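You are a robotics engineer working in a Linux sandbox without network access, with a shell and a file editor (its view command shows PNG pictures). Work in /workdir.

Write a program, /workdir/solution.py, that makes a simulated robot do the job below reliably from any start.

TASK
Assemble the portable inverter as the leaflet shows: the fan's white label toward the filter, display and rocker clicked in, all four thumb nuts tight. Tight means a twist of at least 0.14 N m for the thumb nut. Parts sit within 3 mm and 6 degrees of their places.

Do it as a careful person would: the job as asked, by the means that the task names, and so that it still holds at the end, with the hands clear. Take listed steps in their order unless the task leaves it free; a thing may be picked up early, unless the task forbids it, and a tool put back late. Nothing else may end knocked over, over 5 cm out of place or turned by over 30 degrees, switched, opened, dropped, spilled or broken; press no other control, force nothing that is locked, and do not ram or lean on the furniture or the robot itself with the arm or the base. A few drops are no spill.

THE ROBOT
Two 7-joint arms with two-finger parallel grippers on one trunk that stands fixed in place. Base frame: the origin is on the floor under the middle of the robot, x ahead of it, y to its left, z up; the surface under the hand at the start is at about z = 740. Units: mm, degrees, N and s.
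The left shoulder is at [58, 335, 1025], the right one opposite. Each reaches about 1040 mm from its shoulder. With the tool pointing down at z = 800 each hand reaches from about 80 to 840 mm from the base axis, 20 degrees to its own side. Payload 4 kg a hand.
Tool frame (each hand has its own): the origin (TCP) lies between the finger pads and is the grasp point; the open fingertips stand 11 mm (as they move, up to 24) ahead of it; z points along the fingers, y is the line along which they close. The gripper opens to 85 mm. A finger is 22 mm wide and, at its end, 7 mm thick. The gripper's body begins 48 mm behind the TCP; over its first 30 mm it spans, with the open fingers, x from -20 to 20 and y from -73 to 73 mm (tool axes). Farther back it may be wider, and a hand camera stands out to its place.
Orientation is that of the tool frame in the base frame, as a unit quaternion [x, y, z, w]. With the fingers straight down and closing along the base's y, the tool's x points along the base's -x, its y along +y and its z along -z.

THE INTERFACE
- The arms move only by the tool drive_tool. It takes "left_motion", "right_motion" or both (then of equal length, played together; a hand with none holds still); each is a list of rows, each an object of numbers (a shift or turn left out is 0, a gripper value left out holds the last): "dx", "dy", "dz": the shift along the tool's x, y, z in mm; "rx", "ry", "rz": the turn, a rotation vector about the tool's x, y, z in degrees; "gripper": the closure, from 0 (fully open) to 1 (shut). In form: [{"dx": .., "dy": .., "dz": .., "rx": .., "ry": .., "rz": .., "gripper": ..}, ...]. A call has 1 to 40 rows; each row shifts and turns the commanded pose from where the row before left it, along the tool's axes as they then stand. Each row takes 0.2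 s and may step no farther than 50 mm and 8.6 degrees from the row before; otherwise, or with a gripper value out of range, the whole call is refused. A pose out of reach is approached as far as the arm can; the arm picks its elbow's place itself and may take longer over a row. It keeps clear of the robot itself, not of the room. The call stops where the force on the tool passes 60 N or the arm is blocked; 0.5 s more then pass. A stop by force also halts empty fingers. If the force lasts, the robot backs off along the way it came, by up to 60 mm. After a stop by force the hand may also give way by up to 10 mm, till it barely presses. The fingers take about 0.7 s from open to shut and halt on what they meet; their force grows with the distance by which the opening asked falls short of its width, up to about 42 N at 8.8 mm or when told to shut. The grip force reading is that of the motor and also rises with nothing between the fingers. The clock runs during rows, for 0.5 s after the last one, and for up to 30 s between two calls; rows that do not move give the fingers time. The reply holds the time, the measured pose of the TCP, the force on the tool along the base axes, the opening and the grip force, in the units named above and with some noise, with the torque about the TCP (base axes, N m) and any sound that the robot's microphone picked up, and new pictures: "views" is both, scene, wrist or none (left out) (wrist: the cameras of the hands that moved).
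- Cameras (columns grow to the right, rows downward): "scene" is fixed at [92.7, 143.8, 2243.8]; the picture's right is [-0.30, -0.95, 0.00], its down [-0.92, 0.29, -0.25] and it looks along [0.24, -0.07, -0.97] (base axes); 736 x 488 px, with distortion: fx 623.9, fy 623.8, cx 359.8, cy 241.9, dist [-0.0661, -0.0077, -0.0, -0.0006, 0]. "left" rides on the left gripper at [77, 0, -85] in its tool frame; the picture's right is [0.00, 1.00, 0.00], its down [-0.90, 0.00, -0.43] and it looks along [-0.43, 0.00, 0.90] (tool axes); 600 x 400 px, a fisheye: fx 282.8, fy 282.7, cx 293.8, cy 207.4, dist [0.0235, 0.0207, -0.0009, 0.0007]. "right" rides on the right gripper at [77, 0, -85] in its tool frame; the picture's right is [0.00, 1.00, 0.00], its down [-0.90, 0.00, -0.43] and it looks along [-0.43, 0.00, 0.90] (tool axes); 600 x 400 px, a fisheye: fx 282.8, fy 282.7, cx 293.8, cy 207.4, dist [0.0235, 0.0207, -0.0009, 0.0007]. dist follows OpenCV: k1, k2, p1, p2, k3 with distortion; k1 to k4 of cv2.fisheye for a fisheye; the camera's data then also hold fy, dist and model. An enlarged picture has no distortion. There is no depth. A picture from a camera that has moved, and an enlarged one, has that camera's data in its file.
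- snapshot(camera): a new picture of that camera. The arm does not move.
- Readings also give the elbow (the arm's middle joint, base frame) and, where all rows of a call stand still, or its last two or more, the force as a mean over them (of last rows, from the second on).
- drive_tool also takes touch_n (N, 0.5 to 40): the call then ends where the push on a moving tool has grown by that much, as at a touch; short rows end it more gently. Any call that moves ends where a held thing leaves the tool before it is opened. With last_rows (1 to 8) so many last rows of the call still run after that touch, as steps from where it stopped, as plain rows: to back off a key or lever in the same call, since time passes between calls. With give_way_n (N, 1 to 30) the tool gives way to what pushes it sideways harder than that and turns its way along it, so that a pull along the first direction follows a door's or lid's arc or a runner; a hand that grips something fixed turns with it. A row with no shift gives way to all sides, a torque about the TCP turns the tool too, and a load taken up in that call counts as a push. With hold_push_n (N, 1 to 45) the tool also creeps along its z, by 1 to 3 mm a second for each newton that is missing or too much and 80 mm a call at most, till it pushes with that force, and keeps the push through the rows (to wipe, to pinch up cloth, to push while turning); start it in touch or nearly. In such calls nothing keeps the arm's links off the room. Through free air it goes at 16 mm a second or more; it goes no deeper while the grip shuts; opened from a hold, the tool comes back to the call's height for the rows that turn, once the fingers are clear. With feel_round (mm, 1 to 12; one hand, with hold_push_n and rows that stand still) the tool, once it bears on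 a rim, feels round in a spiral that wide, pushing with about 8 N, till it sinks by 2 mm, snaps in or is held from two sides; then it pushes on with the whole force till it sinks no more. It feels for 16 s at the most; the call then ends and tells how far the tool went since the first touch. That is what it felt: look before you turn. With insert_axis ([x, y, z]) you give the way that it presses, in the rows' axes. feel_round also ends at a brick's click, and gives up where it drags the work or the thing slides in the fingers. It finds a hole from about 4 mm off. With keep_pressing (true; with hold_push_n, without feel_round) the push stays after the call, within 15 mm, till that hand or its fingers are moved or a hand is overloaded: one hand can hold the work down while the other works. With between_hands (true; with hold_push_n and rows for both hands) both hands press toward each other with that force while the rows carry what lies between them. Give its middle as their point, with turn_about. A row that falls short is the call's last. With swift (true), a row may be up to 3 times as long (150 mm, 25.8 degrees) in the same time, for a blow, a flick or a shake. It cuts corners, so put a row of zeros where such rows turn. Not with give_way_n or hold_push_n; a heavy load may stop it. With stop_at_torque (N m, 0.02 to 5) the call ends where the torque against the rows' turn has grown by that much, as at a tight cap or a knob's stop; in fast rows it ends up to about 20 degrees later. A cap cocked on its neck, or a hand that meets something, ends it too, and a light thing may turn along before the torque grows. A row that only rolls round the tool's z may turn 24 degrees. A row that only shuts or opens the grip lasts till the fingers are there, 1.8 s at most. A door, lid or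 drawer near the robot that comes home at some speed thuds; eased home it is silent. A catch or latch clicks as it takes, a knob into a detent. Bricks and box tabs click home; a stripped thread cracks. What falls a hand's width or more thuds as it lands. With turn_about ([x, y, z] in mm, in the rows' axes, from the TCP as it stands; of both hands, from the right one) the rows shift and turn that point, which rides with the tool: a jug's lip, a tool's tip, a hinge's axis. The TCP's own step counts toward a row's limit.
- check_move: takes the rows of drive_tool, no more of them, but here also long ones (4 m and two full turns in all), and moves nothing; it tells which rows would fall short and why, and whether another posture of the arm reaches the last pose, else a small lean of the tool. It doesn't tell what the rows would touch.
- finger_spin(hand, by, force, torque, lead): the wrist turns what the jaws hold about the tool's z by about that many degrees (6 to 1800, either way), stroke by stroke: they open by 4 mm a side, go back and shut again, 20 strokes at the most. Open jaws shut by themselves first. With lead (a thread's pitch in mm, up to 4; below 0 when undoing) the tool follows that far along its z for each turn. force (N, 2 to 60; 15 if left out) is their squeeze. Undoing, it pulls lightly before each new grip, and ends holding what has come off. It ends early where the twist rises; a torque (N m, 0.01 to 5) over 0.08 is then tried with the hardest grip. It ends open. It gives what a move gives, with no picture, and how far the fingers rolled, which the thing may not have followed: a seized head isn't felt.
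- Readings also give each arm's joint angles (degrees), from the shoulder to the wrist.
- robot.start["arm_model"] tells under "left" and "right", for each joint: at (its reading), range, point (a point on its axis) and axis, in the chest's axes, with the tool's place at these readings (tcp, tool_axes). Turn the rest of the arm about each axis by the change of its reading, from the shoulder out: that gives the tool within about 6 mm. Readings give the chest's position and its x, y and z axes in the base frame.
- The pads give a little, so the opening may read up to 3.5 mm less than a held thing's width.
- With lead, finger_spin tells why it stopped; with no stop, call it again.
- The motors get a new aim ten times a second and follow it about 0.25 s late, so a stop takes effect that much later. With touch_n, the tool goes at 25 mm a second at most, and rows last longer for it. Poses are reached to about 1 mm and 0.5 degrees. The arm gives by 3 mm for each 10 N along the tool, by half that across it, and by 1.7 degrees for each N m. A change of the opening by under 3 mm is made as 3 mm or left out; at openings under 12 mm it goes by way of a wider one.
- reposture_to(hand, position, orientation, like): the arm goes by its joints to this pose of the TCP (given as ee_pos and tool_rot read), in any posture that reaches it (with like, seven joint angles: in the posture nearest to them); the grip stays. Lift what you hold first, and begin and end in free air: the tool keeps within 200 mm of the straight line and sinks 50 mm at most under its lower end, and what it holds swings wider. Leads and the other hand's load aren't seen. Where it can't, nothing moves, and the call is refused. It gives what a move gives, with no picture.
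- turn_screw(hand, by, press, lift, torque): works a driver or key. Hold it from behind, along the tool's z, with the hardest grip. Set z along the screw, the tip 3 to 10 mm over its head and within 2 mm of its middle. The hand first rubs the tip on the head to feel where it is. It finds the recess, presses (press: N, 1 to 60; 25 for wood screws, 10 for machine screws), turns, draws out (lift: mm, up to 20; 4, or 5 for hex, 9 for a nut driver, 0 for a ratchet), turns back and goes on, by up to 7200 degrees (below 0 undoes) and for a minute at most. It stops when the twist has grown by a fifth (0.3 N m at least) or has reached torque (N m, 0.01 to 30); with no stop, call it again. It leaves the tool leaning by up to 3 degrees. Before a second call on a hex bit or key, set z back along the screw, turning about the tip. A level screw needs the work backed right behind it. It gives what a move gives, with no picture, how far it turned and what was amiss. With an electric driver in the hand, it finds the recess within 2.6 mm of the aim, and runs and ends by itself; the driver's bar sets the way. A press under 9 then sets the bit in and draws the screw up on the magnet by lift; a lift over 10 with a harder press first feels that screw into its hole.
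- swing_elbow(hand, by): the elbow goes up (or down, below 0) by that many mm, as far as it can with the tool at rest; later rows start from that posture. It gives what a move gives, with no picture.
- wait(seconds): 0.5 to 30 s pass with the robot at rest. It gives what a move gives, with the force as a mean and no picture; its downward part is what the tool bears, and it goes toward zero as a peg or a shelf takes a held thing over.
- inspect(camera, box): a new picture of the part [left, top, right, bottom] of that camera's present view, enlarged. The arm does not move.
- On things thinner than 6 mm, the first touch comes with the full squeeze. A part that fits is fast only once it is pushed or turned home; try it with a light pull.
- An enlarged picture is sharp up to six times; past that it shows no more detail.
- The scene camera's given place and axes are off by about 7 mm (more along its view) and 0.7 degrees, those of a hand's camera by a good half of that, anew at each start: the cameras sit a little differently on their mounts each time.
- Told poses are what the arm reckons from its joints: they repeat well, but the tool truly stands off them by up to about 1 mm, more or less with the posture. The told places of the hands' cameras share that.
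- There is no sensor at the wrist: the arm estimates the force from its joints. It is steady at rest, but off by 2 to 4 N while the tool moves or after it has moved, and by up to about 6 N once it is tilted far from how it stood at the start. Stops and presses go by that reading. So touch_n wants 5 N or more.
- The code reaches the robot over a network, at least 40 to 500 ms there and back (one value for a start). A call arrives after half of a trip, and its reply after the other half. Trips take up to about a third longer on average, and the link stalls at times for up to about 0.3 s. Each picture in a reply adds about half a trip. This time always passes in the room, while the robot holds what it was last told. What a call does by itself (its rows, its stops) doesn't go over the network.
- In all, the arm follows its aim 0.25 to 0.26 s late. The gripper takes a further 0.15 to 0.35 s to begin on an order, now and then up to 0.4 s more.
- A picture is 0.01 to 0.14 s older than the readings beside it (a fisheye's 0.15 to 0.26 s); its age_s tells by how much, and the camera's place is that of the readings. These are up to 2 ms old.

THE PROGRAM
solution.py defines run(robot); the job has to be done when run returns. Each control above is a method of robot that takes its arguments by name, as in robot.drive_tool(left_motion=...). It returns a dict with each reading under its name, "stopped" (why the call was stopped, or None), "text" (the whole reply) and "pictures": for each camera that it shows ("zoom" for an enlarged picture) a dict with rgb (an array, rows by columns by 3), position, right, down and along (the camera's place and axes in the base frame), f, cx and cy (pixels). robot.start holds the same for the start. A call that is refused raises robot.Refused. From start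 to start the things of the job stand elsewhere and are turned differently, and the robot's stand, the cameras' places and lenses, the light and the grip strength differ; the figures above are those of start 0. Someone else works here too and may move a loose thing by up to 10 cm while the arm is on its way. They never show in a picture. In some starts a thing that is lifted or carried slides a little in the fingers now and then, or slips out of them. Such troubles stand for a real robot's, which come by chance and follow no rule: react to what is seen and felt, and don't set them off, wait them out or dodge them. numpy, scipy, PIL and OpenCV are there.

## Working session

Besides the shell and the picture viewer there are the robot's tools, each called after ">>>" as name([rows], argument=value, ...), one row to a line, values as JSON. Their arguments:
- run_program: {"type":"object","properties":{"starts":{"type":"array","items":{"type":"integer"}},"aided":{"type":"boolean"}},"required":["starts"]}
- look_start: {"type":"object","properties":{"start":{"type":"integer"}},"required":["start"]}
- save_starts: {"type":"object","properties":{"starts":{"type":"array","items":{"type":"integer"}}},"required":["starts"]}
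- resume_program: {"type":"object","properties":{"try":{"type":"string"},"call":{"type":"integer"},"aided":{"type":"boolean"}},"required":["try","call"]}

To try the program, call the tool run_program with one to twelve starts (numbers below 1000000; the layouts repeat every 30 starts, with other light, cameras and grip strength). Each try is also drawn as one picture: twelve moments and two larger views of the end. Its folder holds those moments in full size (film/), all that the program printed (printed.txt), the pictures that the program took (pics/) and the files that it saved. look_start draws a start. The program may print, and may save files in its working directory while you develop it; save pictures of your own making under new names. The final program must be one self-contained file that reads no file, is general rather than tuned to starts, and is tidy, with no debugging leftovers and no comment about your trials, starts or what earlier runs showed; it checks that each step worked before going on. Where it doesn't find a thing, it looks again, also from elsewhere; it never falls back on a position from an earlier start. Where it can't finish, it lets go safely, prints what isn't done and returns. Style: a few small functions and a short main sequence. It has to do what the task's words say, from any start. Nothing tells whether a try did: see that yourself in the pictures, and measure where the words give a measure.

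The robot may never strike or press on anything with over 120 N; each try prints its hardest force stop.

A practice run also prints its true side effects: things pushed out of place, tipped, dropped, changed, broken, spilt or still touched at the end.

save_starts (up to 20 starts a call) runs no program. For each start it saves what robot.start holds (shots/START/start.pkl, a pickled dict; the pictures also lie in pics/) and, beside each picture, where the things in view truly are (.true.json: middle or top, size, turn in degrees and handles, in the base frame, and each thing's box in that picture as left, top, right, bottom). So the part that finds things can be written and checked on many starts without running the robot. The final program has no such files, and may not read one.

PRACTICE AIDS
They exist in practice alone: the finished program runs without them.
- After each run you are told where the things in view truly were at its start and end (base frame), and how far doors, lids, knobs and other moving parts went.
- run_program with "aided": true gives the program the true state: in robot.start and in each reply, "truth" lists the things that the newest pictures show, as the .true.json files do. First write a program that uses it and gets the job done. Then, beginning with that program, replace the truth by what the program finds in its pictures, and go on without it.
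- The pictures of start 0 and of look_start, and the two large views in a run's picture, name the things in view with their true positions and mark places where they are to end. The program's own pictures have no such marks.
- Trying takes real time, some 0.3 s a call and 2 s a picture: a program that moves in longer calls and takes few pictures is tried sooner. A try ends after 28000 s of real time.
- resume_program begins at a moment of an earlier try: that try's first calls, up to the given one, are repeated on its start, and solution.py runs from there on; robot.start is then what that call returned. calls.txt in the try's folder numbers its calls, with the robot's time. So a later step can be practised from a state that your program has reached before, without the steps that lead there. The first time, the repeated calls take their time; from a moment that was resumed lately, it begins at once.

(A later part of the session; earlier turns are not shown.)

>>> run_program(starts=[392,395,403,408])

```text
start 392: the program ran to its end; ended at 6828 s after 2089 calls; force stops 0; side effects: none; picture: runs/051_start392/film.png
truly, at the start (base frame, mm): inverter chassis middle [523.0, -58.0, 786.0], turned -95.0 degrees; board rail middle [425.0, -9.0, 749.0], turned 88.0 degrees; board rail middle [359.0, -57.0, 749.0], turned 75.0 degrees; tested circuit board middle [427.0, 268.0, 764.0], turned 133.0 degrees; case fan middle [391.0, -234.0, 770.0], turned -98.0 degrees; air filter middle [593.0, -305.0, 777.0], turned -86.0 degrees; louvred end plate middle [506.0, -312.0, 754.0], turned -176.0 degrees; outlet end plate middle [590.0, -253.0, 785.0], turned -86.0 degrees; inverter cover middle [601.0, 277.0, 795.0], turned -89.0 degrees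; thumb nut middle [425.0, -481.0, 746.0], turned 63.0 degrees; thumb nut middle [375.0, -362.0, 746.0], turned 21.0 degrees; thumb nut middle [636.0, -21.0, 746.0], turned -162.0 degrees; thumb nut middle [676.0, -90.0, 746.0], turned -143.0 degrees; display module middle [518.0, -469.0, 749.0], turned -109.0 degrees; power rocker middle [623.0, -455.0, 751.0], turned -159.0 degrees; plate stand middle [593.0, -305.0, 758.0], turned -86.0 degrees
truly, at the end (base frame, mm):

start 395: the program ran to its end; ended at 10874 s after 3123 calls; force stops 0; side effects: none; picture: runs/051_start395/film.png
truly, at the start (base frame, mm): inverter chassis middle [627.0, 85.0, 786.0], turned -73.0 degrees; board rail middle [484.0, 108.0, 749.0], turned -101.0 degrees; board rail middle [397.0, 152.0, 749.0], turned -89.0 degrees; tested circuit board middle [457.0, 311.0, 764.0], turned -93.0 degrees; case fan middle [474.0, -95.0, 770.0], turned -96.0 degrees; air filter middle [633.0, -158.0, 777.0], turned -90.0 degrees; louvred end plate middle [500.0, -224.0, 750.0], turned -161.0 degrees; outlet end plate middle [633.0, -107.0, 785.0], turned -90.0 degrees; inverter cover middle [625.0, 515.0, 795.0], turned 59.0 degrees; thumb nut middle [620.0, -376.0, 746.0], turned 84.0 degrees; thumb nut middle [419.0, -242.0, 746.0], turned -149.0 degrees; thumb nut middle [722.0, -102.0, 746.0], turned -55.0 degrees; thumb nut middle [492.0, -406.0, 746.0], turned 92.0 degrees; display module middle [483.0, -18.0, 749.0], turned -167.0 degrees; power rocker middle [414.0, -31.0, 751.0], turned 68.0 degrees; plate stand middle [633.0, -158.0, 758.0], turned -90.0 degrees
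truly, at the end (base frame, mm): inverter chassis middle [609.0, 80.0, 786.0], turned -81.0 degrees; board rail middle [647.0, 94.0, 755.0], turned -81.0 degrees; board rail middle [569.0, 82.0, 755.0], turned 99.0 degrees; tested circuit board middle [608.0, 88.0, 778.0], turned -171.0 degrees; case fan middle [401.0, 47.0, 750.0], turned 18.0 degrees; air filter middle [628.0, -31.0, 776.0], turned -80.0 degrees; louvred end plate middle [630.0, -47.0, 784.0], turned -81.0 degrees; outlet end plate middle [591.0, 194.0, 784.0], turned -81.0 degrees; inverter cover middle [610.0, 82.0, 811.0], turned -81.0 degrees; thumb nut middle [620.0, -376.0, 746.0], turned 84.0 degrees; thumb nut middle [419.0, -242.0, 746.0], turned -149.0 degrees; thumb nut middle [722.0, -102.0, 746.0], turned -55.0 degrees; thumb nut middle [492.0, -406.0, 746.0], turned 92.0 degrees; display module middle [483.0, -18.0, 749.0], turned -167.0 degrees; power rocker middle [414.0, -31.0, 751.0], turned 68.0 degrees; plate stand middle [633.0, -158.0, 758.0], turned -90.0 degrees

start 403: the program ran to its end; ended at 1696 s after 714 calls; force stops 0; side effects: none; picture: runs/051_start403/film.png
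truly, at the start (base frame, mm): inverter chassis middle [632.0, 148.0, 786.0], turned -93.0 degrees; board rail middle [502.0, 121.0, 749.0], turned -91.0 degrees; board rail middle [453.0, 109.0, 749.0], turned 96.0 degrees; tested circuit board middle [509.0, 439.0, 764.0], turned -177.0 degrees; case fan middle [535.0, -93.0, 770.0], turned -58.0 degrees; air filter middle [687.0, -155.0, 777.0], turned -66.0 degrees; louvred end plate middle [729.0, -248.0, 755.0], turned -66.0 degrees; outlet end plate middle [666.0, -108.0, 785.0], turned -66.0 degrees; inverter cover middle [723.0, 470.0, 795.0], turned 34.0 degrees; thumb nut middle [653.0, -20.0, 746.0], turned -16.0 degrees; thumb nut middle [497.0, -24.0, 746.0], turned -80.0 degrees; thumb nut middle [737.0, 103.0, 746.0], turned -176.0 degrees; thumb nut middle [452.0, -267.0, 746.0], turned 24.0 degrees; display module middle [463.0, -147.0, 749.0], turned 95.0 degrees; power rocker middle [583.0, -309.0, 751.0], turned 64.0 degrees; plate stand middle [687.0, -155.0, 758.0], turned -66.0 degrees
truly, at the end (base frame, mm):

start 408: the program ran to its end; ended at 2501 s after 938 calls; force stops 0; side effects: none; picture: runs/051_start408/film.png
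truly, at the start (base frame, mm): inverter chassis middle [583.0, 89.0, 786.0], turned 74.0 degrees; board rail middle [409.0, 87.0, 749.0], turned 80.0 degrees; board rail middle [331.0, 51.0, 749.0], turned -91.0 degrees; tested circuit board middle [406.0, 470.0, 764.0], turned -4.0 degrees; case fan middle [385.0, -90.0, 770.0], turned -84.0 degrees; air filter middle [558.0, -164.0, 777.0], turned -93.0 degrees; louvred end plate middle [409.0, -284.0, 750.0], turned -121.0 degrees; outlet end plate middle [560.0, -112.0, 785.0], turned -93.0 degrees; inverter cover middle [565.0, 437.0, 795.0], turned -88.0 degrees; thumb nut middle [449.0, -179.0, 746.0], turned -32.0 degrees; thumb nut middle [370.0, -32.0, 746.0], turned -119.0 degrees; thumb nut middle [466.0, -105.0, 746.0], turned -162.0 degrees; thumb nut middle [529.0, -340.0, 746.0], turned -129.0 degrees; display module middle [367.0, -148.0, 749.0], turned -154.0 degrees; power rocker middle [708.0, -200.0, 751.0], turned 83.0 degrees; plate stand middle [558.0, -164.0, 758.0], turned -93.0 degrees
truly, at the end (base frame, mm): inverter chassis middle [576.0, 88.0, 786.0], turned 70.0 degrees; board rail middle [537.0, 94.0, 755.0], turned 70.0 degrees; board rail middle [611.0, 67.0, 755.0], turned -110.0 degrees; tested circuit board middle [406.0, 470.0, 764.0], turned -4.0 degrees; case fan middle [430.0, 25.0, 750.0], turned -60.0 degrees; air filter middle [616.0, 193.0, 778.0], turned -110.0 degrees; louvred end plate middle [409.0, -284.0, 750.0], turned -121.0 degrees; outlet end plate middle [560.0, -112.0, 785.0], turned -93.0 degrees; inverter cover middle [565.0, 437.0, 795.0], turned -88.0 degrees; thumb nut middle [449.0, -179.0, 746.0], turned -32.0 degrees; thumb nut middle [370.0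, -32.0, 746.0], turned -119.0 degrees; thumb nut middle [466.0, -105.0, 746.0], turned -162.0 degrees; thumb nut middle [529.0, -340.0, 746.0], turned -129.0 degrees; display module middle [367.0, -148.0, 749.0], turned -154.0 degrees; power rocker middle [708.0, -200.0, 751.0], turned 83.0 degrees; plate stand middle [558.0, -164.0, 758.0], turned -93.0 degrees
```

```bash
cd /workdir; for d in runs/051*; do echo $d; grep -E '^DROP|^HUNTED|^Trouble|^TAKE|^ERROR|^== STEP|^Not|^WHERE|Error' $d/log.txt | cut -c1-130 | sed -n '10,48p'; done | head -170
```

```text
runs/051_start392
== STEP 3 filter call=152 t=279.3 real=245 cpu=27
TAKE filter right w=3.8 tilt=0 cost=0.0 lean=0 grip=[  0.     0.    77.18 127.28 127.28  -0.  ]
ERROR filter 0.34 7.69
ERROR filter -1.88 -2.04
DROP seated filter
Trouble: the filter was lost from view
WHERE persist > mount > <genexpr> > set_in
== STEP 3 filter call=226 t=400.0 real=363 cpu=37
TAKE filter left w=60 tilt=42 cost=14.8 lean=0 grip=[-20.12   0.    68.12  -0.   135.    -0.  ]
Trouble: the filter is not where it should be
WHERE persist > mount > <genexpr> > set_in > fetch > hand_over > measure_load > refit
== STEP 3 filter call=271 t=506.4 real=461 cpu=47
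TAKE filter left w=60 tilt=0 cost=5.0 lean=0 grip=[-17.87   5.    30.    69.28  69.28  69.28]
Trouble: the filter is not where it should be
WHERE persist > mount > <genexpr> > set_in > fetch > hand_over > pick_up > take_hold > reach_for > look_at > refit
HUNTED filter (array([ 514., -170.,  776.]), array([-0.03, -1.  ,  0.  ]))
== STEP 3 filter call=354 t=753.8 real=666 cpu=96
TAKE filter left w=60 tilt=43 cost=14.8 lean=0 grip=[-20.12 -38.12  30.   -84.92  35.18 -35.18]
Trouble: the fingers did not close on the filter
WHERE persist > mount > <genexpr> > set_in > fetch > hand_over > pick_up > take_hold > reach_for > close_on
HUNTED filter (array([ 516., -170.,  778.]), array([-0.06, -1.  , -0.07]))
== STEP 3 filter call=408 t=884.7 real=761 cpu=110
TAKE filter right w=3.8 tilt=44 cost=49.1 lean=-40 grip=[ -0.   -49.2   23.78 -58.11  58.11  75.73]
Trouble: the filter sticks in the chassis
WHERE persist > mount > <genexpr> > set_in > fetch > pick_up
HUNTED filter (array([ 513., -200.,  755.]), array([ 0.97, -0.25,  0.01]))
== STEP 3 filter call=468 t=1023.9 real=878 cpu=134
TAKE filter right w=60 tilt=3 cost=13.6 lean=4 grip=[ 20.07  12.62  30.    61.52 -80.18 -80.18]
ERROR filter 0.60 7.22
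ERROR filter -0.65 -1.58
== STEP 4 board call=544 t=1169.9 real=1017 cpu=140
TAKE board left w=51.1 tilt=0 cost=1.4 lean=0 grip=[ 14.   -15.5   60.23 180.     0.    -0.  ]
DROP board [521.42 -50.66 792.38]
Trouble: the board was let fall
WHERE persist > mount > <genexpr> > set_in
HUNTED chassis (array([522., -59., 786.]), array([0., 0., 1.]))
HUNTED board (array([522., -51., 778.]), array([ 0., -0.,  1.]))
== STEP 4 board call=690 t=1720.5 real=1642 cpu=427
TAKE board right w=51.1 tilt=0 cost=0.0 lean=0 grip=[ 14.   -15.5   60.23 180.     0.    -0.  ]
runs/051_start395
ERROR fan -1.54 -1.92
== STEP 3 filter call=219 t=398.6 real=360 cpu=33
TAKE filter right w=3.8 tilt=0 cost=0.0 lean=0 grip=[  0.     0.    77.18 127.28 127.28  -0.  ]
ERROR filter 0.23 9.82
ERROR filter -1.88 -1.97
DROP seated filter
Trouble: the filter was lost from view
WHERE persist > mount > <genexpr> > set_in
== STEP 3 filter call=298 t=535.2 real=486 cpu=44
TAKE filter left w=60 tilt=42 cost=15.4 lean=0 grip=[ -20.12   -0.     68.12 -166.3     0.    -68.88]
Trouble: there is no place to put the filter down
WHERE persist > mount > <genexpr> > set_in > fetch > set_aside
HUNTED board (array([456., 311., 764.]), array([0., 0., 1.]))
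== STEP 3 filter call=365 t=739.4 real=701 cpu=82
TAKE filter right w=3.8 tilt=30 cost=3.7 lean=0 grip=[  -0.     -0.     77.18 -127.28  127.28    0.  ]
Trouble: the filter is not where it should be
WHERE persist > mount > <genexpr> > set_in > fetch > pick_up > take_hold > reach_for > look_at > refit
HUNTED filter None
HUNTED filter (array([625., -27., 780.]), array([-0.11,  0.01,  0.99]))
== STEP 3 filter call=548 t=1332.9 real=1185 cpu=229
TAKE filter right w=3.8 tilt=22 cost=21.4 lean=16 grip=[  0.     0.    77.18 127.28 127.28  -0.  ]
Trouble: the filter sticks in the chassis
WHERE persist > mount > <genexpr> > set_in > fetch > pick_up
HUNTED board (array([457., 311., 764.]), array([0., 0., 1.]))
== STEP 3 filter call=608 t=1503.8 real=1339 cpu=268
TAKE filter left w=60 tilt=45 cost=14.7 lean=0 grip=[ -20.12   -0.     68.12 -166.3     0.    -68.88]
Trouble: the fingers did not close on the filter
WHERE persist > mount > <genexpr> > set_in > fetch > hand_over > pick_up > take_hold > reach_for > close_on
HUNTED filter (array([628., -31., 778.]), array([-0.01, -0.06,  1.  ]))
== STEP 3 filter call=660 t=1643.9 real=1446 cpu=283
TAKE filter left w=60 tilt=45 cost=23.9 lean=0 grip=[ -20.12   -0.     68.12 -166.3     0.    -68.88]
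Trouble: the fingers did not close on the filter
WHERE persist > mount > <genexpr> > set_in > fetch > hand_over > pick_up > take_hold > reach_for > close_on
HUNTED filter (array([629., -32., 779.]), array([-0.06, -0.07,  1.  ]))
== STEP 3 filter call=714 t=1782.9 real=1549 cpu=299
ERROR filter -1.91 -1.76
DROPPED IN filter True
== STEP 4 board call=728 t=1825.0 real=1584 cpu=300
TAKE board left w=51.1 tilt=0 cost=0.0 lean=0 grip=[ 14.   -15.5   60.23 180.     0.    -0.  ]
runs/051_start403
TAKE rail left w=16.2 tilt=0 cost=0.0 lean=0 grip=[  0.     0.    26.25 180.     0.    -0.  ]
ERROR rail -1.48 -0.01
== STEP 2 fan call=167 t=337.2 real=273 cpu=40
TAKE fan left w=20 tilt=0 cost=0.7 lean=0 grip=[  0.     0.    68.13 127.28 127.28  -0.  ]
ERROR fan -1.85 -2.16
== STEP 3 filter call=206 t=396.3 real=334 cpu=44
TAKE filter right w=3.8 tilt=0 cost=0.0 lean=0 grip=[  -0.     -0.     77.18 -127.28  127.28    0.  ]
ERROR filter 0.65 10.25
ERROR filter -1.85 -2.04
DROP seated filter
Trouble: the filter was lost from view
WHERE persist > mount > <genexpr> > set_in
== STEP 3 filter call=282 t=522.6 real=449 cpu=54
TAKE filter left w=60 tilt=44 cost=15.3 lean=0 grip=[  20.12    0.     68.12   -0.   -135.      0.  ]
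Trouble: the filter is not where it should be
WHERE persist > mount > <genexpr> > set_in > fetch > hand_over > measure_load > refit
== STEP 3 filter call=328 t=621.1 real=535 cpu=64
TAKE filter left w=3.8 tilt=40 cost=4.9 lean=0 grip=[  -0.     -0.     77.18 -127.28  127.28    0.  ]
Trouble: the filter is not where it should be
WHERE persist > mount > <genexpr> > set_in > fetch > pick_up > take_hold > reach_for > look_at > refit
HUNTED filter None
HUNTED filter None
== STEP 3 filter call=512 t=1167.7 real=1004 cpu=207
Trouble: the filter is not in sight
WHERE persist > mount > <genexpr> > set_in > fetch
HUNTED filter (array([626.,  36., 778.]), array([ 0.,  0., -1.]))
== STEP 3 filter call=566 t=1315.0 real=1121 cpu=242
TAKE filter left w=60 tilt=45 cost=14.8 lean=0 grip=[ 20.12  -0.    -8.12  -0.   -45.    -0.  ]
Trouble: the fingers did not close on the filter
WHERE persist > mount > <genexpr> > set_in > fetch > hand_over > pick_up > take_hold > reach_for > close_on
HUNTED filter (array([624.,  36., 780.]), array([ 0.01,  0.05, -1.  ]))
== STEP 3 filter call=620 t=1437.3 real=1210 cpu=256
TAKE filter right w=3.8 tilt=35 cost=39.0 lean=32 grip=[  0.     6.22 -19.2   11.77 -11.77  89.44]
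Trouble: the filter sticks in the chassis
WHERE persist > mount > <genexpr> > set_in > fetch > pick_up
HUNTED chassis (array([643., 151., 786.]), array([0., 0., 1.]))
HUNTED filter (array([625.,  40., 777.]), array([ 0.07,  0.03, -1.  ]))
== STEP 3 filter call=696 t=1648.9 real=1431 cpu=324
TAKE filter right w=3.8 tilt=52 cost=56.4 lean=48 grip=[  0.     0.   -17.18   0.    -0.    90.  ]
runs/051_start408
== STEP 3 filter call=157 t=262.4 real=230 cpu=26
TAKE filter left w=3.8 tilt=0 cost=3.1 lean=0 grip=[  -0.     -0.     77.18 -127.28  127.28    0.  ]
ERROR filter 0.62 8.67
ERROR filter -1.66 -2.32
DROP seated filter
Trouble: the filter was lost from view
WHERE persist > mount > <genexpr> > set_in
== STEP 3 filter call=231 t=378.9 real=346 cpu=36
TAKE filter right w=60 tilt=41 cost=14.1 lean=0 grip=[-20.12   0.    68.12  -0.   135.    -0.  ]
Trouble: the filter is not where it should be
WHERE persist > mount > <genexpr> > set_in > fetch > hand_over > measure_load > refit
HUNTED nut None
HUNTED nut None
== STEP 3 filter call=436 t=1055.7 real=1123 cpu=248
TAKE filter right w=60 tilt=0 cost=5.0 lean=0 grip=[-17.87   0.    25.     0.    90.    -0.  ]
Trouble: the filter is not where it should be
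WHERE persist > mount > <genexpr> > set_in > fetch > hand_over > pick_up > take_hold > reach_for > look_at > refit
HUNTED filter None
HUNTED nut None
HUNTED filter None
HUNTED nut (array([ 529., -338.,  746.]), array([0., 0., 1.]))
== STEP 3 filter call=741 t=2022.5 real=2014 cpu=540
Trouble: the filter is not in sight
WHERE persist > mount > <genexpr> > set_in > fetch
HUNTED filter (array([615., 197., 778.]), array([-0.02,  1.  , -0.01]))
== STEP 3 filter call=827 t=2262.4 real=2223 cpu=598
TAKE filter right w=60 tilt=44 cost=14.8 lean=0 grip=[-20.12  38.12  30.    84.92  35.18  35.18]
Trouble: the fingers did not close on the filter
WHERE persist > mount > <genexpr> > set_in > fetch > hand_over > pick_up > take_hold > reach_for > close_on
HUNTED filter (array([616., 197., 778.]), array([-0.04,  1.  , -0.07]))
== STEP 3 filter call=881 t=2393.5 real=2321 cpu=612
TAKE filter left w=3.8 tilt=43 cost=48.9 lean=-40 grip=[  0.    49.2   23.78  58.11 -58.11  75.73]
Trouble: the filter sticks in the chassis
WHERE persist > mount > <genexpr> > set_in > fetch > pick_up
== STEP 3 filter call=927 t=2484.3 real=2410 cpu=623
Trouble: no hand gets at the filter
WHERE persist > mount > <genexpr> > set_in > fetch > make_room
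Not done: filter, board, outlet, louvre, cover, display, rocker, nut, nut, nut, nut
```

```bash
cd /workdir && for s in 392 403; do tail -12 runs/051_start$s/log.txt | cut -c1-220; cat runs/051_start$s/printed.txt | tail -3; tail -2 runs/051_start$s/calls.txt | cut -c1-200; done; for s in 392 395; do echo $s; grep -E '^DROP|^HUNTED|^Trouble|^TAKE|^ERROR|^== STEP|^Not|Error|^HEIGHT' runs/051_start$s/log.txt | cut -c1-100 | sed -n '/STEP 4/,$p' | head -62; done
```

```text
   check chassis [534. -38. 794.] 0.07
   check chassis [530. -37. 787.] 0.17
MEM search_fallen (1849, 1887) 2790
  #2088 t=6828.1 repost l   p=[467.4, 419.2, 1098.0] F=[-1.5, 0.0, -2.8] op=84.7/0.0 [ -10   18    1   75    2   92 -159]  
HUNTED chassis None
MEM hunt (1737, 1887) 2791
SURVEY 2088 wall -627.0 [('chassis', None), ('cover', [522, -59, 801]), ('stand', [593, -305, 758]), ('display', [518, -469, 750]), ('rocker', [623, -455, 751]), ('nut', [424, -481, 746]), ('nut', [375, -363, 746]), ('nu
MEM identify (1737, 1887) 2791
Trouble: the chassis is not in sight
WHERE persist > survey
Not done: cover, display, rocker, nut, nut, nut, nut
== END call=2088 t=6828.1 real=7160 cpu=2791
2087 6789.1 s inspect
2088 6828.1 s reposture_to
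  #705 t=1676.2 drive_ r 1  p=[617.2, 6.5, 830.9] F=[0.5, -1.2, 1.5] op=25.9/0.0   
  #706 t=1678.4 drive_ r 7 {'touch_n': 8.0} p=[619.9, 25.7, 814.5] F=[2.9, -1.5, 1.4] op=25.9/0.1   
  #707 t=1679.7 drive_ r 1  p=[620.0, 22.5, 815.3] F=[0.7, -5.7, 3.2] op=7.9/39.6   
  FIT steadiness chassis v[709] s=0.75 c=0.77 n=[488] d=[ 0.7   1.29 -0.    0.    0.    0.06]
  #710 t=1683.6 drive_ r 7  p=[620.6, 22.6, 840.8] F=[2.7, -0.2, 1.8] op=0.0/30.2  STOP stopped in row 7 (right hand): the held thing left the tool; the commanded pose is now the measured one stopped in row 7 (right hand
Trouble: the filter slipped from the fingers
WHERE persist > mount > <genexpr> > set_in > fetch > pick_up > comes_free > move_to > feel_to > drive > call
  #711 t=1685.1 drive_ r 3  p=[621.0, 22.4, 902.4] F=[1.3, -1.9, -0.2] op=0.0/30.3   
  #712 t=1693.6 repost r   p=[468.1, -144.4, 1077.6] F=[1.8, -0.6, 1.3] op=0.0/30.9 [  13    5    3  102  -26   56 -119]  
  #713 t=1695.5 drive_ r 1  p=[468.2, -144.4, 1077.6] F=[1.8, -0.7, 1.2] op=84.8/0.1   
Not done: filter, board, outlet, louvre, cover, display, rocker, nut, nut, nut, nut
== END call=713 t=1695.5 real=1468 cpu=328
712 1693.6 s reposture_to
713 1695.5 s drive_tool
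392
== STEP 4 board call=544 t=1169.9 real=1017 cpu=140
TAKE board left w=51.1 tilt=0 cost=1.4 lean=0 grip=[ 14.   -15.5   60.23 180.     0.    -0.  ]
DROP board [521.42 -50.66 792.38]
Trouble: the board was let fall
HUNTED chassis (array([522., -59., 786.]), array([0., 0., 1.]))
HUNTED board (array([522., -51., 778.]), array([ 0., -0.,  1.]))
== STEP 4 board call=690 t=1720.5 real=1642 cpu=427
TAKE board right w=51.1 tilt=0 cost=0.0 lean=0 grip=[ 14.   -15.5   60.23 180.     0.    -0.  ]
HEIGHT board True [ 0.34 -0.57  0.87 -0.05 -0.16  0.01] hold [-0.76  0.35  0.11  0.19  0.41  0.18]
ERROR board -1.53 -1.55
== STEP 5 outlet call=731 t=1780.7 real=1701 cpu=430
TAKE outlet right w=2.5 tilt=0 cost=0.0 lean=0 grip=[  0.     0.    86.14 127.28 127.28  -0.  ]
DROP outlet [523.68  57.15 864.04]
Trouble: the outlet was let fall
HUNTED chassis (array([522., -59., 786.]), array([0., 0., 1.]))
HUNTED outlet (array([524.,  56., 784.]), array([0., 0., 1.]))
== STEP 5 outlet call=831 t=2091.8 real=2026 cpu=560
TAKE outlet left w=2.5 tilt=0 cost=0.0 lean=0 grip=[  0.     0.    86.14 127.28 127.28  -0.  ]
HEIGHT outlet True [ 0.29  0.    0.43 -0.14 -0.13  0.22] hold [ 0.59 -1.5  -1.62 -0.48 -0.02  0.43]
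ERROR outlet -1.31 -2.01
== STEP 6 louvre call=873 t=2162.7 real=2099 cpu=566
TAKE louvre right w=14.1 tilt=39 cost=9.8 lean=0 grip=[  30.45   22.08   80.25   -0.   -135.     -0.
HEIGHT louvre True [-0.65  0.03  1.   -0.15  0.23  0.08] hold [ 0.25  0.22  0.35  0.04 -0.18 -0.05]
ERROR louvre -1.94 -2.04
DROP seated louvre
Trouble: the louvre was lost from view
== STEP 6 louvre call=939 t=2292.8 real=2207 cpu=575
TAKE louvre right w=2.5 tilt=0 cost=2.5 lean=0 grip=[  0.     0.    86.14 127.28 127.28  -0.  ]
HEIGHT louvre True [ 0.11 -0.01  0.77 -0.01 -0.   -0.04] hold [ 0.    0.07  1.1   0.34  0.   -0.  ]
ERROR louvre -1.83 -2.02
== STEP 7 cover call=980 t=2366.1 real=2280 cpu=580
TAKE cover left w=15.6 tilt=0 cost=0.0 lean=0 grip=[ -0.     0.   116.26   0.   180.     0.  ]
DROP cover [523.36 -59.13 881.52]
Trouble: the cover was let fall
HUNTED chassis None
HUNTED cover (array([522., -59., 801.]), array([0., 0., 1.]))
HUNTED chassis None
Trouble: the chassis is not in sight
HUNTED chassis None
HUNTED chassis None
Trouble: the chassis is not in sight
HUNTED chassis None
HUNTED chassis None
Trouble: the chassis is not in sight
HUNTED chassis None
HUNTED chassis None
Trouble: the chassis is not in sight
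HUNTED chassis None
HUNTED chassis None
Trouble: the chassis is not in sight
HUNTED chassis None
HUNTED chassis None
Trouble: the chassis is not in sight
Not done: cover, display, rocker, nut, nut, nut, nut
395
== STEP 4 board call=728 t=1825.0 real=1584 cpu=300
TAKE board left w=51.1 tilt=0 cost=0.0 lean=0 grip=[ 14.   -15.5   60.23 180.     0.    -0.  ]
DROP board [608.46  86.95 792.66]
Trouble: the board was let fall
HUNTED chassis (array([609.,  80., 785.]), array([ 0., -0.,  1.]))
HUNTED board (array([607.,  88., 778.]), array([ 0., -0.,  1.]))
== STEP 4 board call=833 t=2156.9 real=1908 cpu=415
TAKE board left w=51.1 tilt=0 cost=0.0 lean=0 grip=[ 14.   -15.5   60.23   0.   180.     0.  ]
HEIGHT board True [ 0.1   0.76  1.    0.02  0.12 -0.06] hold [ 1.13 -0.48 -0.33 -0.26  0.19 -0.01]
ERROR board -1.95 -1.67
== STEP 5 outlet call=874 t=2220.4 real=1974 cpu=419
TAKE outlet left w=2.5 tilt=15 cost=3.4 lean=0 grip=[   0.     -5.13   88.16 -119.27 -119.27  -15.7 
DROP outlet [589.43 194.43 864.22]
Trouble: the outlet was let fall
HUNTED outlet (array([590., 194., 784.]), array([-0., -0.,  1.]))
== STEP 5 outlet call=940 t=2369.7 real=2095 cpu=440
TAKE outlet left w=2.5 tilt=0 cost=0.0 lean=0 grip=[  0.     0.    86.14 127.28 127.28  -0.  ]
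HEIGHT outlet True [-0.4   0.41  0.15 -0.11  0.13  0.08] hold [-0.24 -1.1  -2.36 -0.47 -0.    0.  ]
ERROR outlet -2.07 -2.18
== STEP 6 louvre call=987 t=2450.0 real=2181 cpu=446
TAKE louvre right w=58.3 tilt=2 cost=0.0 lean=0 grip=[  24.76    0.     62.3   127.28   -0.   -127.2
TAKE louvre right w=58.3 tilt=30 cost=3.1 lean=0 grip=[  27.68    0.     71.06   -0.   -120.     -0.
TAKE louvre right w=58.3 tilt=30 cost=6.0 lean=0 grip=[  27.68    0.     71.06   -0.   -120.     -0.
TAKE louvre right w=58.3 tilt=30 cost=6.0 lean=0 grip=[  27.68    0.     71.06   -0.   -120.     -0.
TAKE louvre right w=58.3 tilt=30 cost=6.0 lean=0 grip=[  27.68    0.     71.06   -0.   -120.     -0.
Trouble: the louvre does not sit in its place
== STEP 6 louvre call=1154 t=2792.9 real=2476 cpu=465
TAKE louvre right w=58.3 tilt=26 cost=5.1 lean=0 grip=[  27.68    0.     71.06   -0.   -120.     -0.
HEIGHT louvre True [-0.61  0.56  0.83  0.02  0.11 -0.05] hold [-0.31 -0.79 -1.19 -0.3  -0.25 -0.17]
ERROR louvre -1.09 -0.76
DROP seated louvre
Trouble: the louvre was lost from view
== STEP 6 louvre call=1218 t=2935.8 real=2593 cpu=474
TAKE louvre right w=2.5 tilt=0 cost=1.7 lean=0 grip=[  0.     0.    86.14 127.28 127.28  -0.  ]
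HEIGHT louvre True [-0.21  0.7   1.54  0.19  0.04  0.05] hold [ 0.47  0.14 -0.9   1.    0.   -0.  ]
ERROR louvre 0.95 1.75
== STEP 7 cover call=1260 t=3015.5 real=2678 cpu=479
TAKE cover left w=15.6 tilt=0 cost=0.0 lean=0 grip=[  0.     0.   116.26 180.     0.    -0.  ]
DROP cover [609.35  80.98 879.55]
Trouble: the cover was let fall
HUNTED chassis None
HUNTED cover None
HUNTED chassis None
HUNTED cover None
Trouble: the chassis is not in sight
HUNTED chassis None
HUNTED cover None
HUNTED chassis None
HUNTED cover None
HUNTED nut (array([ 722., -103.,  746.]), array([0., 0., 1.]))
Trouble: the chassis is not in sight
HUNTED chassis None
HUNTED cover None
HUNTED chassis None
HUNTED cover None
HUNTED nut (array([ 721., -104.,  747.]), array([-0.01, -0.01, -1.  ]))
Trouble: the chassis is not in sight
HUNTED chassis None
HUNTED cover None
HUNTED chassis None
HUNTED cover None
Trouble: the chassis is not in sight
```

```bash
cd /workdir && sed -n '/== STEP 6 louvre call=987/,/== STEP 6 louvre call=1218/p' runs/051_start395/log.txt | grep -E 'TAKE|FIT|Trouble|STEP' | cut -c1-170 | head -60
```

```text
== STEP 6 louvre call=987 t=2450.0 real=2181 cpu=446
TAKE louvre right w=58.3 tilt=2 cost=0.0 lean=0 grip=[  24.76    0.     62.3   127.28   -0.   -127.28]
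  FIT refit louvre v[993] s=0.80 c=0.92 n=[241] d=[ 1.87 -0.86 -0.92 -0.12 -1.5   0.01]
  FIT refit louvre v[997] s=0.80 c=0.90 n=[237] d=[ 0.13 -0.35  0.02 -0.02 -0.08  0.  ]
  FIT refit louvre v[1005] s=0.75 c=0.90 n=[212] d=[ 0.12 -0.12 -0.33 -0.07 -0.33 -0.  ]
TAKE louvre right w=58.3 tilt=30 cost=3.1 lean=0 grip=[  27.68    0.     71.06   -0.   -120.     -0.  ]
  FIT refit louvre v[1013] s=0.53 c=0.97 n=[243] d=[ 9.57 -1.98 -5.52 -1.42  4.71  1.62]
  FIT refit louvre v[1016] s=0.51 c=0.97 n=[224] d=[ 1.93 -1.33 -0.28 -2.48  2.21  1.12]
  FIT refit chassis v[1026] s=0.85 c=0.82 n=[414] d=[ 1.05  0.64  0.    0.   -0.   -0.46]
  FIT side_view chassis v[1030] s=0.70 c=0.69 n=[264] d=[-1.4  -0.78 -0.   -0.    0.    0.63]
  FIT refit louvre v[1028, 1030] s=0.66 c=0.94 n=[181, 179] d=[ 6.2   1.52  5.76  2.61 -7.   -1.97]
  FIT refit louvre v[1035] s=0.86 c=0.95 n=[183] d=[ 0.38  0.18  0.61  0.82 -0.06 -0.36]
TAKE louvre right w=58.3 tilt=30 cost=6.0 lean=0 grip=[  27.68    0.     71.06   -0.   -120.     -0.  ]
  FIT refit louvre v[1043] s=0.51 c=0.96 n=[243] d=[ 9.87 -2.34 -5.03 -0.91  4.89  2.04]
  FIT refit louvre v[1046] s=0.50 c=0.96 n=[226] d=[ 2.08 -1.05 -0.12 -2.01  1.18  0.65]
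  FIT refit chassis v[1056] s=0.82 c=0.85 n=[418] d=[-0.13 -0.01 -0.   -0.    0.    0.02]
  FIT side_view chassis v[1060] s=0.70 c=0.68 n=[264] d=[-1.26 -0.81 -0.   -0.    0.    0.62]
  FIT refit louvre v[1058, 1060] s=0.67 c=0.93 n=[178, 179] d=[ 7.49  1.6   6.03  3.51 -6.85  0.64]
  FIT refit louvre v[1065] s=0.87 c=0.95 n=[179] d=[ 0.16  0.12 -0.05  0.79 -0.02 -0.38]
TAKE louvre right w=58.3 tilt=30 cost=6.0 lean=0 grip=[  27.68    0.     71.06   -0.   -120.     -0.  ]
  FIT refit louvre v[1073] s=0.54 c=0.97 n=[243] d=[11.84 -1.67 -3.74 -0.78  3.28  1.61]
  FIT refit louvre v[1076] s=0.44 c=0.97 n=[222] d=[ 2.24  0.04  1.57 -2.62  3.19  1.11]
  FIT refit chassis v[1086] s=0.83 c=0.84 n=[416] d=[ 0.23  0.14  0.    0.   -0.   -0.02]
  FIT side_view chassis v[1090] s=0.71 c=0.70 n=[264] d=[-1.55 -0.92 -0.   -0.    0.    0.63]
  FIT refit louvre v[1088, 1090] s=0.65 c=0.94 n=[179, 180] d=[ 6.    1.33  3.35  2.39 -6.59 -2.14]
  FIT refit louvre v[1095] s=0.86 c=0.97 n=[182] d=[-0.04  0.19  0.17  1.    0.22 -0.44]
TAKE louvre right w=58.3 tilt=30 cost=6.0 lean=0 grip=[  27.68    0.     71.06   -0.   -120.     -0.  ]
  FIT refit louvre v[1103] s=0.52 c=0.96 n=[243] d=[ 9.98 -2.04 -5.56 -1.08  4.92  2.02]
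  FIT refit louvre v[1106] s=0.50 c=0.97 n=[225] d=[ 1.44 -1.14 -0.53 -2.42  2.08  1.01]
  FIT refit chassis v[1116] s=0.78 c=0.85 n=[423] d=[-0.02 -0.2  -0.   -0.    0.    0.01]
  FIT side_view chassis v[1120] s=0.70 c=0.70 n=[264] d=[-1.52 -0.73 -0.   -0.    0.    0.63]
  FIT refit louvre v[1118, 1120] s=0.65 c=0.92 n=[180, 179] d=[ 8.4   1.69  6.62  3.8  -8.22  0.64]
  FIT refit louvre v[1125] s=0.87 c=0.95 n=[181] d=[ 0.13  0.47 -0.05  0.99 -0.04 -0.42]
Trouble: the louvre does not sit in its place
== STEP 6 louvre call=1154 t=2792.9 real=2476 cpu=465
TAKE louvre right w=58.3 tilt=26 cost=5.1 lean=0 grip=[  27.68    0.     71.06   -0.   -120.     -0.  ]
  FIT refit louvre v[1158] s=0.85 c=0.96 n=[247] d=[ 6.81  1.84 -0.52  0.46 -4.5  -0.59]
  FIT refit louvre v[1162] s=0.86 c=0.97 n=[229] d=[ 0.2   0.28  0.4  -0.05 -0.    0.03]
  FIT refit chassis v[1172] s=0.84 c=0.83 n=[417] d=[ 0.43  1.42  0.    0.   -0.   -0.46]
  FIT side_view chassis v[1176] s=0.69 c=0.69 n=[266] d=[-0.4  -0.74 -0.   -0.    0.    0.63]
  FIT refit louvre v[1174, 1176] s=0.74 c=0.91 n=[188, 184] d=[-0.89 -0.4  -1.11 -0.35 -0.23 -0.13]
  FIT refit chassis v[1180] s=0.83 c=0.80 n=[350] d=[ 0.27  0.01  0.    0.    0.   -0.  ]
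  FIT side_view chassis v[1182] s=0.68 c=0.73 n=[283] d=[-0.98 -0.55 -0.   -0.    0.    0.51]
  FIT refit louvre v[1180, 1182] s=0.74 c=0.91 n=[187, 185] d=[ 0.41 -0.22 -0.04  0.05 -0.02 -0.04]
  FIT side_view chassis v[1193] s=0.72 c=0.71 n=[237] d=[-0.64 -0.62 -0.   -0.    0.    0.65]
  FIT refit louvre v[1191, 1193] s=0.80 c=0.97 n=[196, 43] d=[ 0.58  0.49  0.5  -0.25  0.19 -0.07]
Trouble: the louvre was lost from view
== STEP 6 louvre call=1218 t=2935.8 real=2593 cpu=474
```

```bash
cd /workdir && cat src/c_edges.py | sed -n 1,237p
```

```text
# ---------------------------------------------------------------- fitting shapes to pictures

def camera_pose(picture):
    pose = np.eye(4)
    pose[:3] = np.stack([picture[key] for key in ("right", "down", "along", "position")], 1)
    return pose


def sample(image, pixels, outside=0):
    flat = np.asarray(pixels, np.float32).reshape(-1, 2)
    padded = np.pad(flat, ((0, 1024 - len(flat) % 1024), (0, 0))).reshape(-1, 1024, 2)
    values = cv2.remap(image, padded, None, cv2.INTER_LINEAR, borderValue=outside)
    return values.reshape(-1, *image.shape[2:])[:len(flat)].reshape(pixels.shape[:-1] + image.shape[2:])


class View:
    """An enlarged picture, with its camera's pose and the tints that the table has in it."""

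    def __init__(self, picture, pose, table_tint=None):
        self.focal, self.centre = picture["f"], np.array([picture["cx"], picture["cy"]])
        self.pose, self.table_tint = pose, table_tint
        self.shade = 0.0  # by how much the hand's shadow may darken what it shows
        self.image = cv2.GaussianBlur(np.asarray(picture["rgb"], np.float32), (0, 0), 0.7)
        slopes = np.linalg.norm(self.image[::4, 2:] - self.image[::4, :-2], axis=2) / 2
        self.grain = max(1.5, 2.2 * float(np.percentile(slopes, 40)))
        self.open = np.pad(np.ones_like(self.image[4:-4, 4:-4, 0]), 4)

    def block(self, pose, shape):
        """Marks what the shape hides as out of sight."""
        for corners in apply(pose, shape.corners).reshape(-1, 8, 3):
            if ((corners - self.eye) @ self.pose[:3, 2]).min() > 1:
                cv2.fillConvexPoly(self.open, cv2.convexHull(self.project(corners).astype(np.int32)), 0)

    @property
    def eye(self):
        return self.pose[:3, 3]

    def tints(self):
        """Brightness, red against blue, and green against both, as logarithms."""
        mix = np.float32([[1 / 3, 1 / 3, 1 / 3], [1, 0, -1], [-0.5, 1, -0.5]])
        return np.log(cv2.GaussianBlur(self.image, (0, 0), 0.8) + 6) @ mix.T

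    def distances(self):
        """For eight directions, quarter pixels to the nearest edge that runs that way."""
        dx, dy = cv2.Sobel(self.image, -1, 1, 0), cv2.Sobel(self.image, -1, 0, 1)
        edges = cv2.Canny(np.int16(dx), np.int16(dy), 7 * self.grain, 12 * self.grain, L2gradient=True) > 0
        doubled = np.angle(np.sum((dy[edges] - 1j * dx[edges]) ** 2, axis=1))
        maps = np.ones((8, *edges.shape), np.uint8)
        for sector, blank in enumerate(maps):
            blank[edges] = np.cos(doubled - sector * np.pi / 4) < 0.77
            blank[:] = 4 * np.minimum(cv2.distanceTransform(blank, cv2.DIST_L2, 3), 63)
        return maps

    def project(self, points):
        local = (points - self.eye) @ self.pose[:3, :3]
        return self.centre + self.focal * local[..., :2] / np.maximum(local[..., 2:], 1)

    def sees(self, points, others=()):
        seen = sample(self.open, self.project(points)) > 0.99
        for pose, shape in others:
            seen[seen] = ~hidden(points[seen], self.eye, pose, shape, 0.5)
        return seen


def marks_from(view, shape, pose):
    """Places and directions of the shape's marks, round outlines as this view has them."""
    points, ways = apply(pose, shape.marks[:, :3]), shape.marks[:, 3:6] @ pose[:3, :3].T
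    return points + shape.marks[:, 9:] * unit(np.cross(ways, points - view.eye)), ways


def visible_marks(view, shape, pose, others=()):
    points, ways = marks_from(view, shape, pose)
    sights, normals = unit(points - view.eye), shape.marks[:, 6:9] @ pose[:3, :3].T
    end_on = np.abs((sights * ways).sum(1)) > 0.97
    edge_on = np.abs((sights * normals).sum(1)) < 0.25 * normals.any(1)
    seen = view.sees(points, others) & ~end_on & ~edge_on
    seen[seen] = ~hidden(points[seen], view.eye, pose, shape, -0.05)
    return seen


def scan_across(view, points, ways, reach):
    """Slope of the picture across each mark, and pixels across it per mm that it moves."""
    pixels = view.project(points)
    along = unit(view.project(points + 0.1 * ways) - pixels)
    across = along[:, ::-1] * [-1, 1]
    grid = pixels[:, None] + np.arange(-reach - 1, reach + 2)[:, None] * across[:, None]
    limit = np.array(view.image.shape[1::-1]) - 1
    colours = sum(sample(view.image, np.clip(grid + k * along[:, None], 0, limit)) for k in (-3, -1, 1, 3)) / 4
    slopes = np.linalg.norm(colours[:, 2:] - colours[:, :-2], axis=2) / (2 * view.grain)
    gains = np.stack([((view.project(points + 0.1 * axis) - pixels) * across).sum(1) / 0.1 for axis in np.eye(3)], 1)
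    return slopes, gains


def scan(views, shape, pose, pivot, reach, others):
    """Slopes across all marks in sight, and how the six freedoms of the pivot move the marks."""
    slopes, gains = [], []
    for view in views:
        points, ways = marks_from(view, shape, pose)
        seen = visible_marks(view, shape, pose, others)
        slope, gain = scan_across(view, points[seen], ways[seen], reach)
        gain, levers = gain @ pivot[:3, :3], apply(inverse(pivot), points[seen])
        slopes.append(slope)
        gains.append(np.hstack([gain, np.radians(np.cross(levers, gain))]))
    return np.vstack(slopes), np.vstack(gains)


def nearest_edges(slopes, spread):
    """For each mark, the offset in pixels of the likeliest edge and how clear that edge is."""
    left, middle, right = slopes[:, :-2], slopes[:, 1:-1], slopes[:, 2:]
    clear = np.where((middle >= left) & (middle > right), middle ** 2 / (1 + middle ** 2), 0)
    offsets = np.arange(middle.shape[1]) - middle.shape[1] // 2 + np.clip(
        (right - left) / (2 * np.maximum(2 * middle - left - right, 1e-6)), -0.5, 0.5)
    best = (clear * middle ** 0.25 * np.exp(-0.5 * (offsets / spread) ** 2)).argmax(1)
    rows = np.arange(len(best))
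    return offsets[rows, best], clear[rows, best]


def moved(pose, pivot, step):
    return pivot @ shift(*step[:3]) @ turn(*step[3:]) @ inverse(pivot) @ pose


def middle_of(shape, pose):
    return shift(*apply(pose, shape.middle))


@dataclass
class Fit:
    pose: np.ndarray
    support: float  # share of the marks in sight that lie on an edge of the picture

    def __gt__(self, other):
        return self.support > other.support


def refine(views, shape, pose, spans, others, pivot, step):
    """Draws the shape from that step onto the nearest edges, and weakly back to the pose."""
    loose = np.flatnonzero(spans)
    pull = np.diag((3 / np.take(spans, loose)) ** 2)
    for spread in (4, 3, 2, 1.5, 1, 1):
        reach = int(2 * spread) + 2
        slopes, gains = scan(views, shape, moved(pose, pivot, step), pivot @ shift(*step[:3]), reach, others)
        if len(slopes) < 12:
            return Fit(pose, 0.0)
        offsets, clear = nearest_edges(slopes, spread)
        gains, change = gains[:, loose], np.zeros(len(loose))
        for _ in range(4):
            weighted = gains.T * clear ** 2 / (1 + ((offsets - gains @ change) / (0.7 * spread)) ** 2) ** 2
            change = np.linalg.solve(weighted @ gains + pull + 0.3 * np.eye(len(loose)),
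                                     weighted @ offsets - pull @ step[loose])
        step = step + change @ np.eye(6)[loose]
    hits = clear * np.exp(-0.5 * ((offsets - gains @ change) / 1.2) ** 2)
    return Fit(moved(pose, pivot, step), float(hits.sum() / (len(hits) + 5)))


def edge_distances(view, points, ways):
    """For marks at many poses, the pixels to the nearest edge that runs their way."""
    pixels = view.project(points)
    along = view.project(points + ways) - pixels
    sector = np.rint(np.arctan2(along[..., 1], along[..., 0]) * (8 / np.pi)).astype(int) % 8
    column, row = np.clip(pixels + 0.5, 0, np.array(view.open.shape[::-1]) - 1).astype(int).transpose(2, 0, 1)
    return view.distances[sector, row, column] / np.float32(4)


def snap(views, shape, pose, spans, others, pivot):
    """The step within the spans that puts most marks on edges."""
    random, sights = np.random.default_rng(0), []
    for view in views:
        chosen = random.permutation(np.flatnonzero(visible_marks(view, shape, pose, others)))[:180 // len(views)]
        points, ways = marks_from(view, shape, pose)
        sights.append((view, apply(inverse(pivot), points[chosen]), ways[chosen] @ pivot[:3, :3]))
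    reach = max(view.focal / math.dist(view.eye, pivot[:3, 3]) for view in views) * (
        max(spans[:3]) + math.radians(max(spans[3:])) * shape.radius / 2)
    slides = np.hstack([pose[:3, :3].T @ pivot[:3, :3], np.zeros((3, 3))]) * spans  # long edges leave these ways loose
    steps = random.uniform(-1, 1, (2500, 6)) * spans
    steps[0] = 0
    for blur in np.geomspace(max(reach / 7, 2), 1.2, 7):
        turns = Rotation.from_rotvec(-steps[:, 3:], degrees=True).as_matrix() @ pivot[:3, :3].T
        distances = np.hstack([edge_distances(view, points @ turns + apply(pivot, steps[:, None, :3]), ways @ turns)
                               for view, points, ways in sights])
        best = steps[np.argsort(-np.sum(1 / (1 + distances / blur), axis=1), kind="stable")[:30]]
        nudged = np.repeat(best, 20, 0) + random.normal(size=(600, 6)) * spans * 0.7 * blur / reach
        slid = best[random.integers(5, size=150)] + random.uniform(-1, 1, (150, 1)) * np.tile(slides, (50, 1))
        steps = np.clip(np.vstack([best, nudged, slid]), -np.array(spans), spans)
    return steps[0]


def fit(views, shape, pose, spans, others=(), pivot=None):
    """Finds the shape within spans of shifts along and turns about a pivot's axes."""
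    if pivot is None:  # its middle, with level axes unless it may shift alike in all ways
        pivot = pose @ shift(*shape.middle) if spans[0] == spans[2] else middle_of(shape, pose)
    task = views, shape, pose, spans, others, pivot
    near, far = refine(*task, np.zeros(6)), refine(*task, snap(*task))
    found = far if far.support > near.support + 0.015 else near
    spin = heading(found.pose[:3, 0] @ pose[:3, :3]) * shape.round
    return Fit(found.pose @ turn(z=-spin), found.support)


def flat(mm, degrees):
    return mm, mm, 0, 0, 0, degrees


def free(mm, degrees):
    return mm, mm, mm, degrees, degrees, degrees


def mount_error(pad_views, tool, views, shape, guess):
    """How a hand's camera is off its told place, judged by the pads and by a thing on the table."""
    def freed(some_views, some_shape, pose):
        return refine(some_views, some_shape, pose, free(99, 99), (), middle_of(some_shape, pose), np.zeros(6))

    def pose_of(values):
        return shift(*values[:3]) @ turn(*values[3:6])

    def miss(view, error, marks, true_pose, seen_pose):
        told_pose = view.pose @ inverse(view.pose @ error) @ true_pose
        return (view.project(apply(told_pose, marks)) - view.project(apply(seen_pose, marks))).ravel() / view.focal

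    def misses(values):
        error, pose = pose_of(values), guess @ shift(*values[6:8]) @ turn(z=values[8])
        far = [miss(view, error, shape.marks[::8, :3], pose, found.pose) for view, found in zip(views, seen)]
        return np.hstack([miss(pad_views[0], error, pads.marks[:, :3], tool, seen_pads.pose) / 2, *far])

    pads, pads_pose = pad_shape(), tool
    for mm in (13, 6, 3):
        pads_pose = fit(pad_views, pads, pads_pose, (mm, mm, 13, 0, 0, 1.5)).pose
    seen_pads = freed(pad_views, pads, pads_pose)
    seen = [freed([view], shape, fit([view], shape, guess, (20, 20, 10, 0, 0, 3)).pose) for view in views]
    result = optimize.least_squares(misses, np.zeros(9))
    mount_error.info=[round(f.support,2) for f in [seen_pads,*seen]],np.round(result.fun.std()*1000,2)  #DEV
    if min(found.support for found in [seen_pads, *seen]) < 0.25 or result.fun.std() > 0.002:
        raise Trouble("the camera's place is not clear")
    return pose_of(result.x)
```

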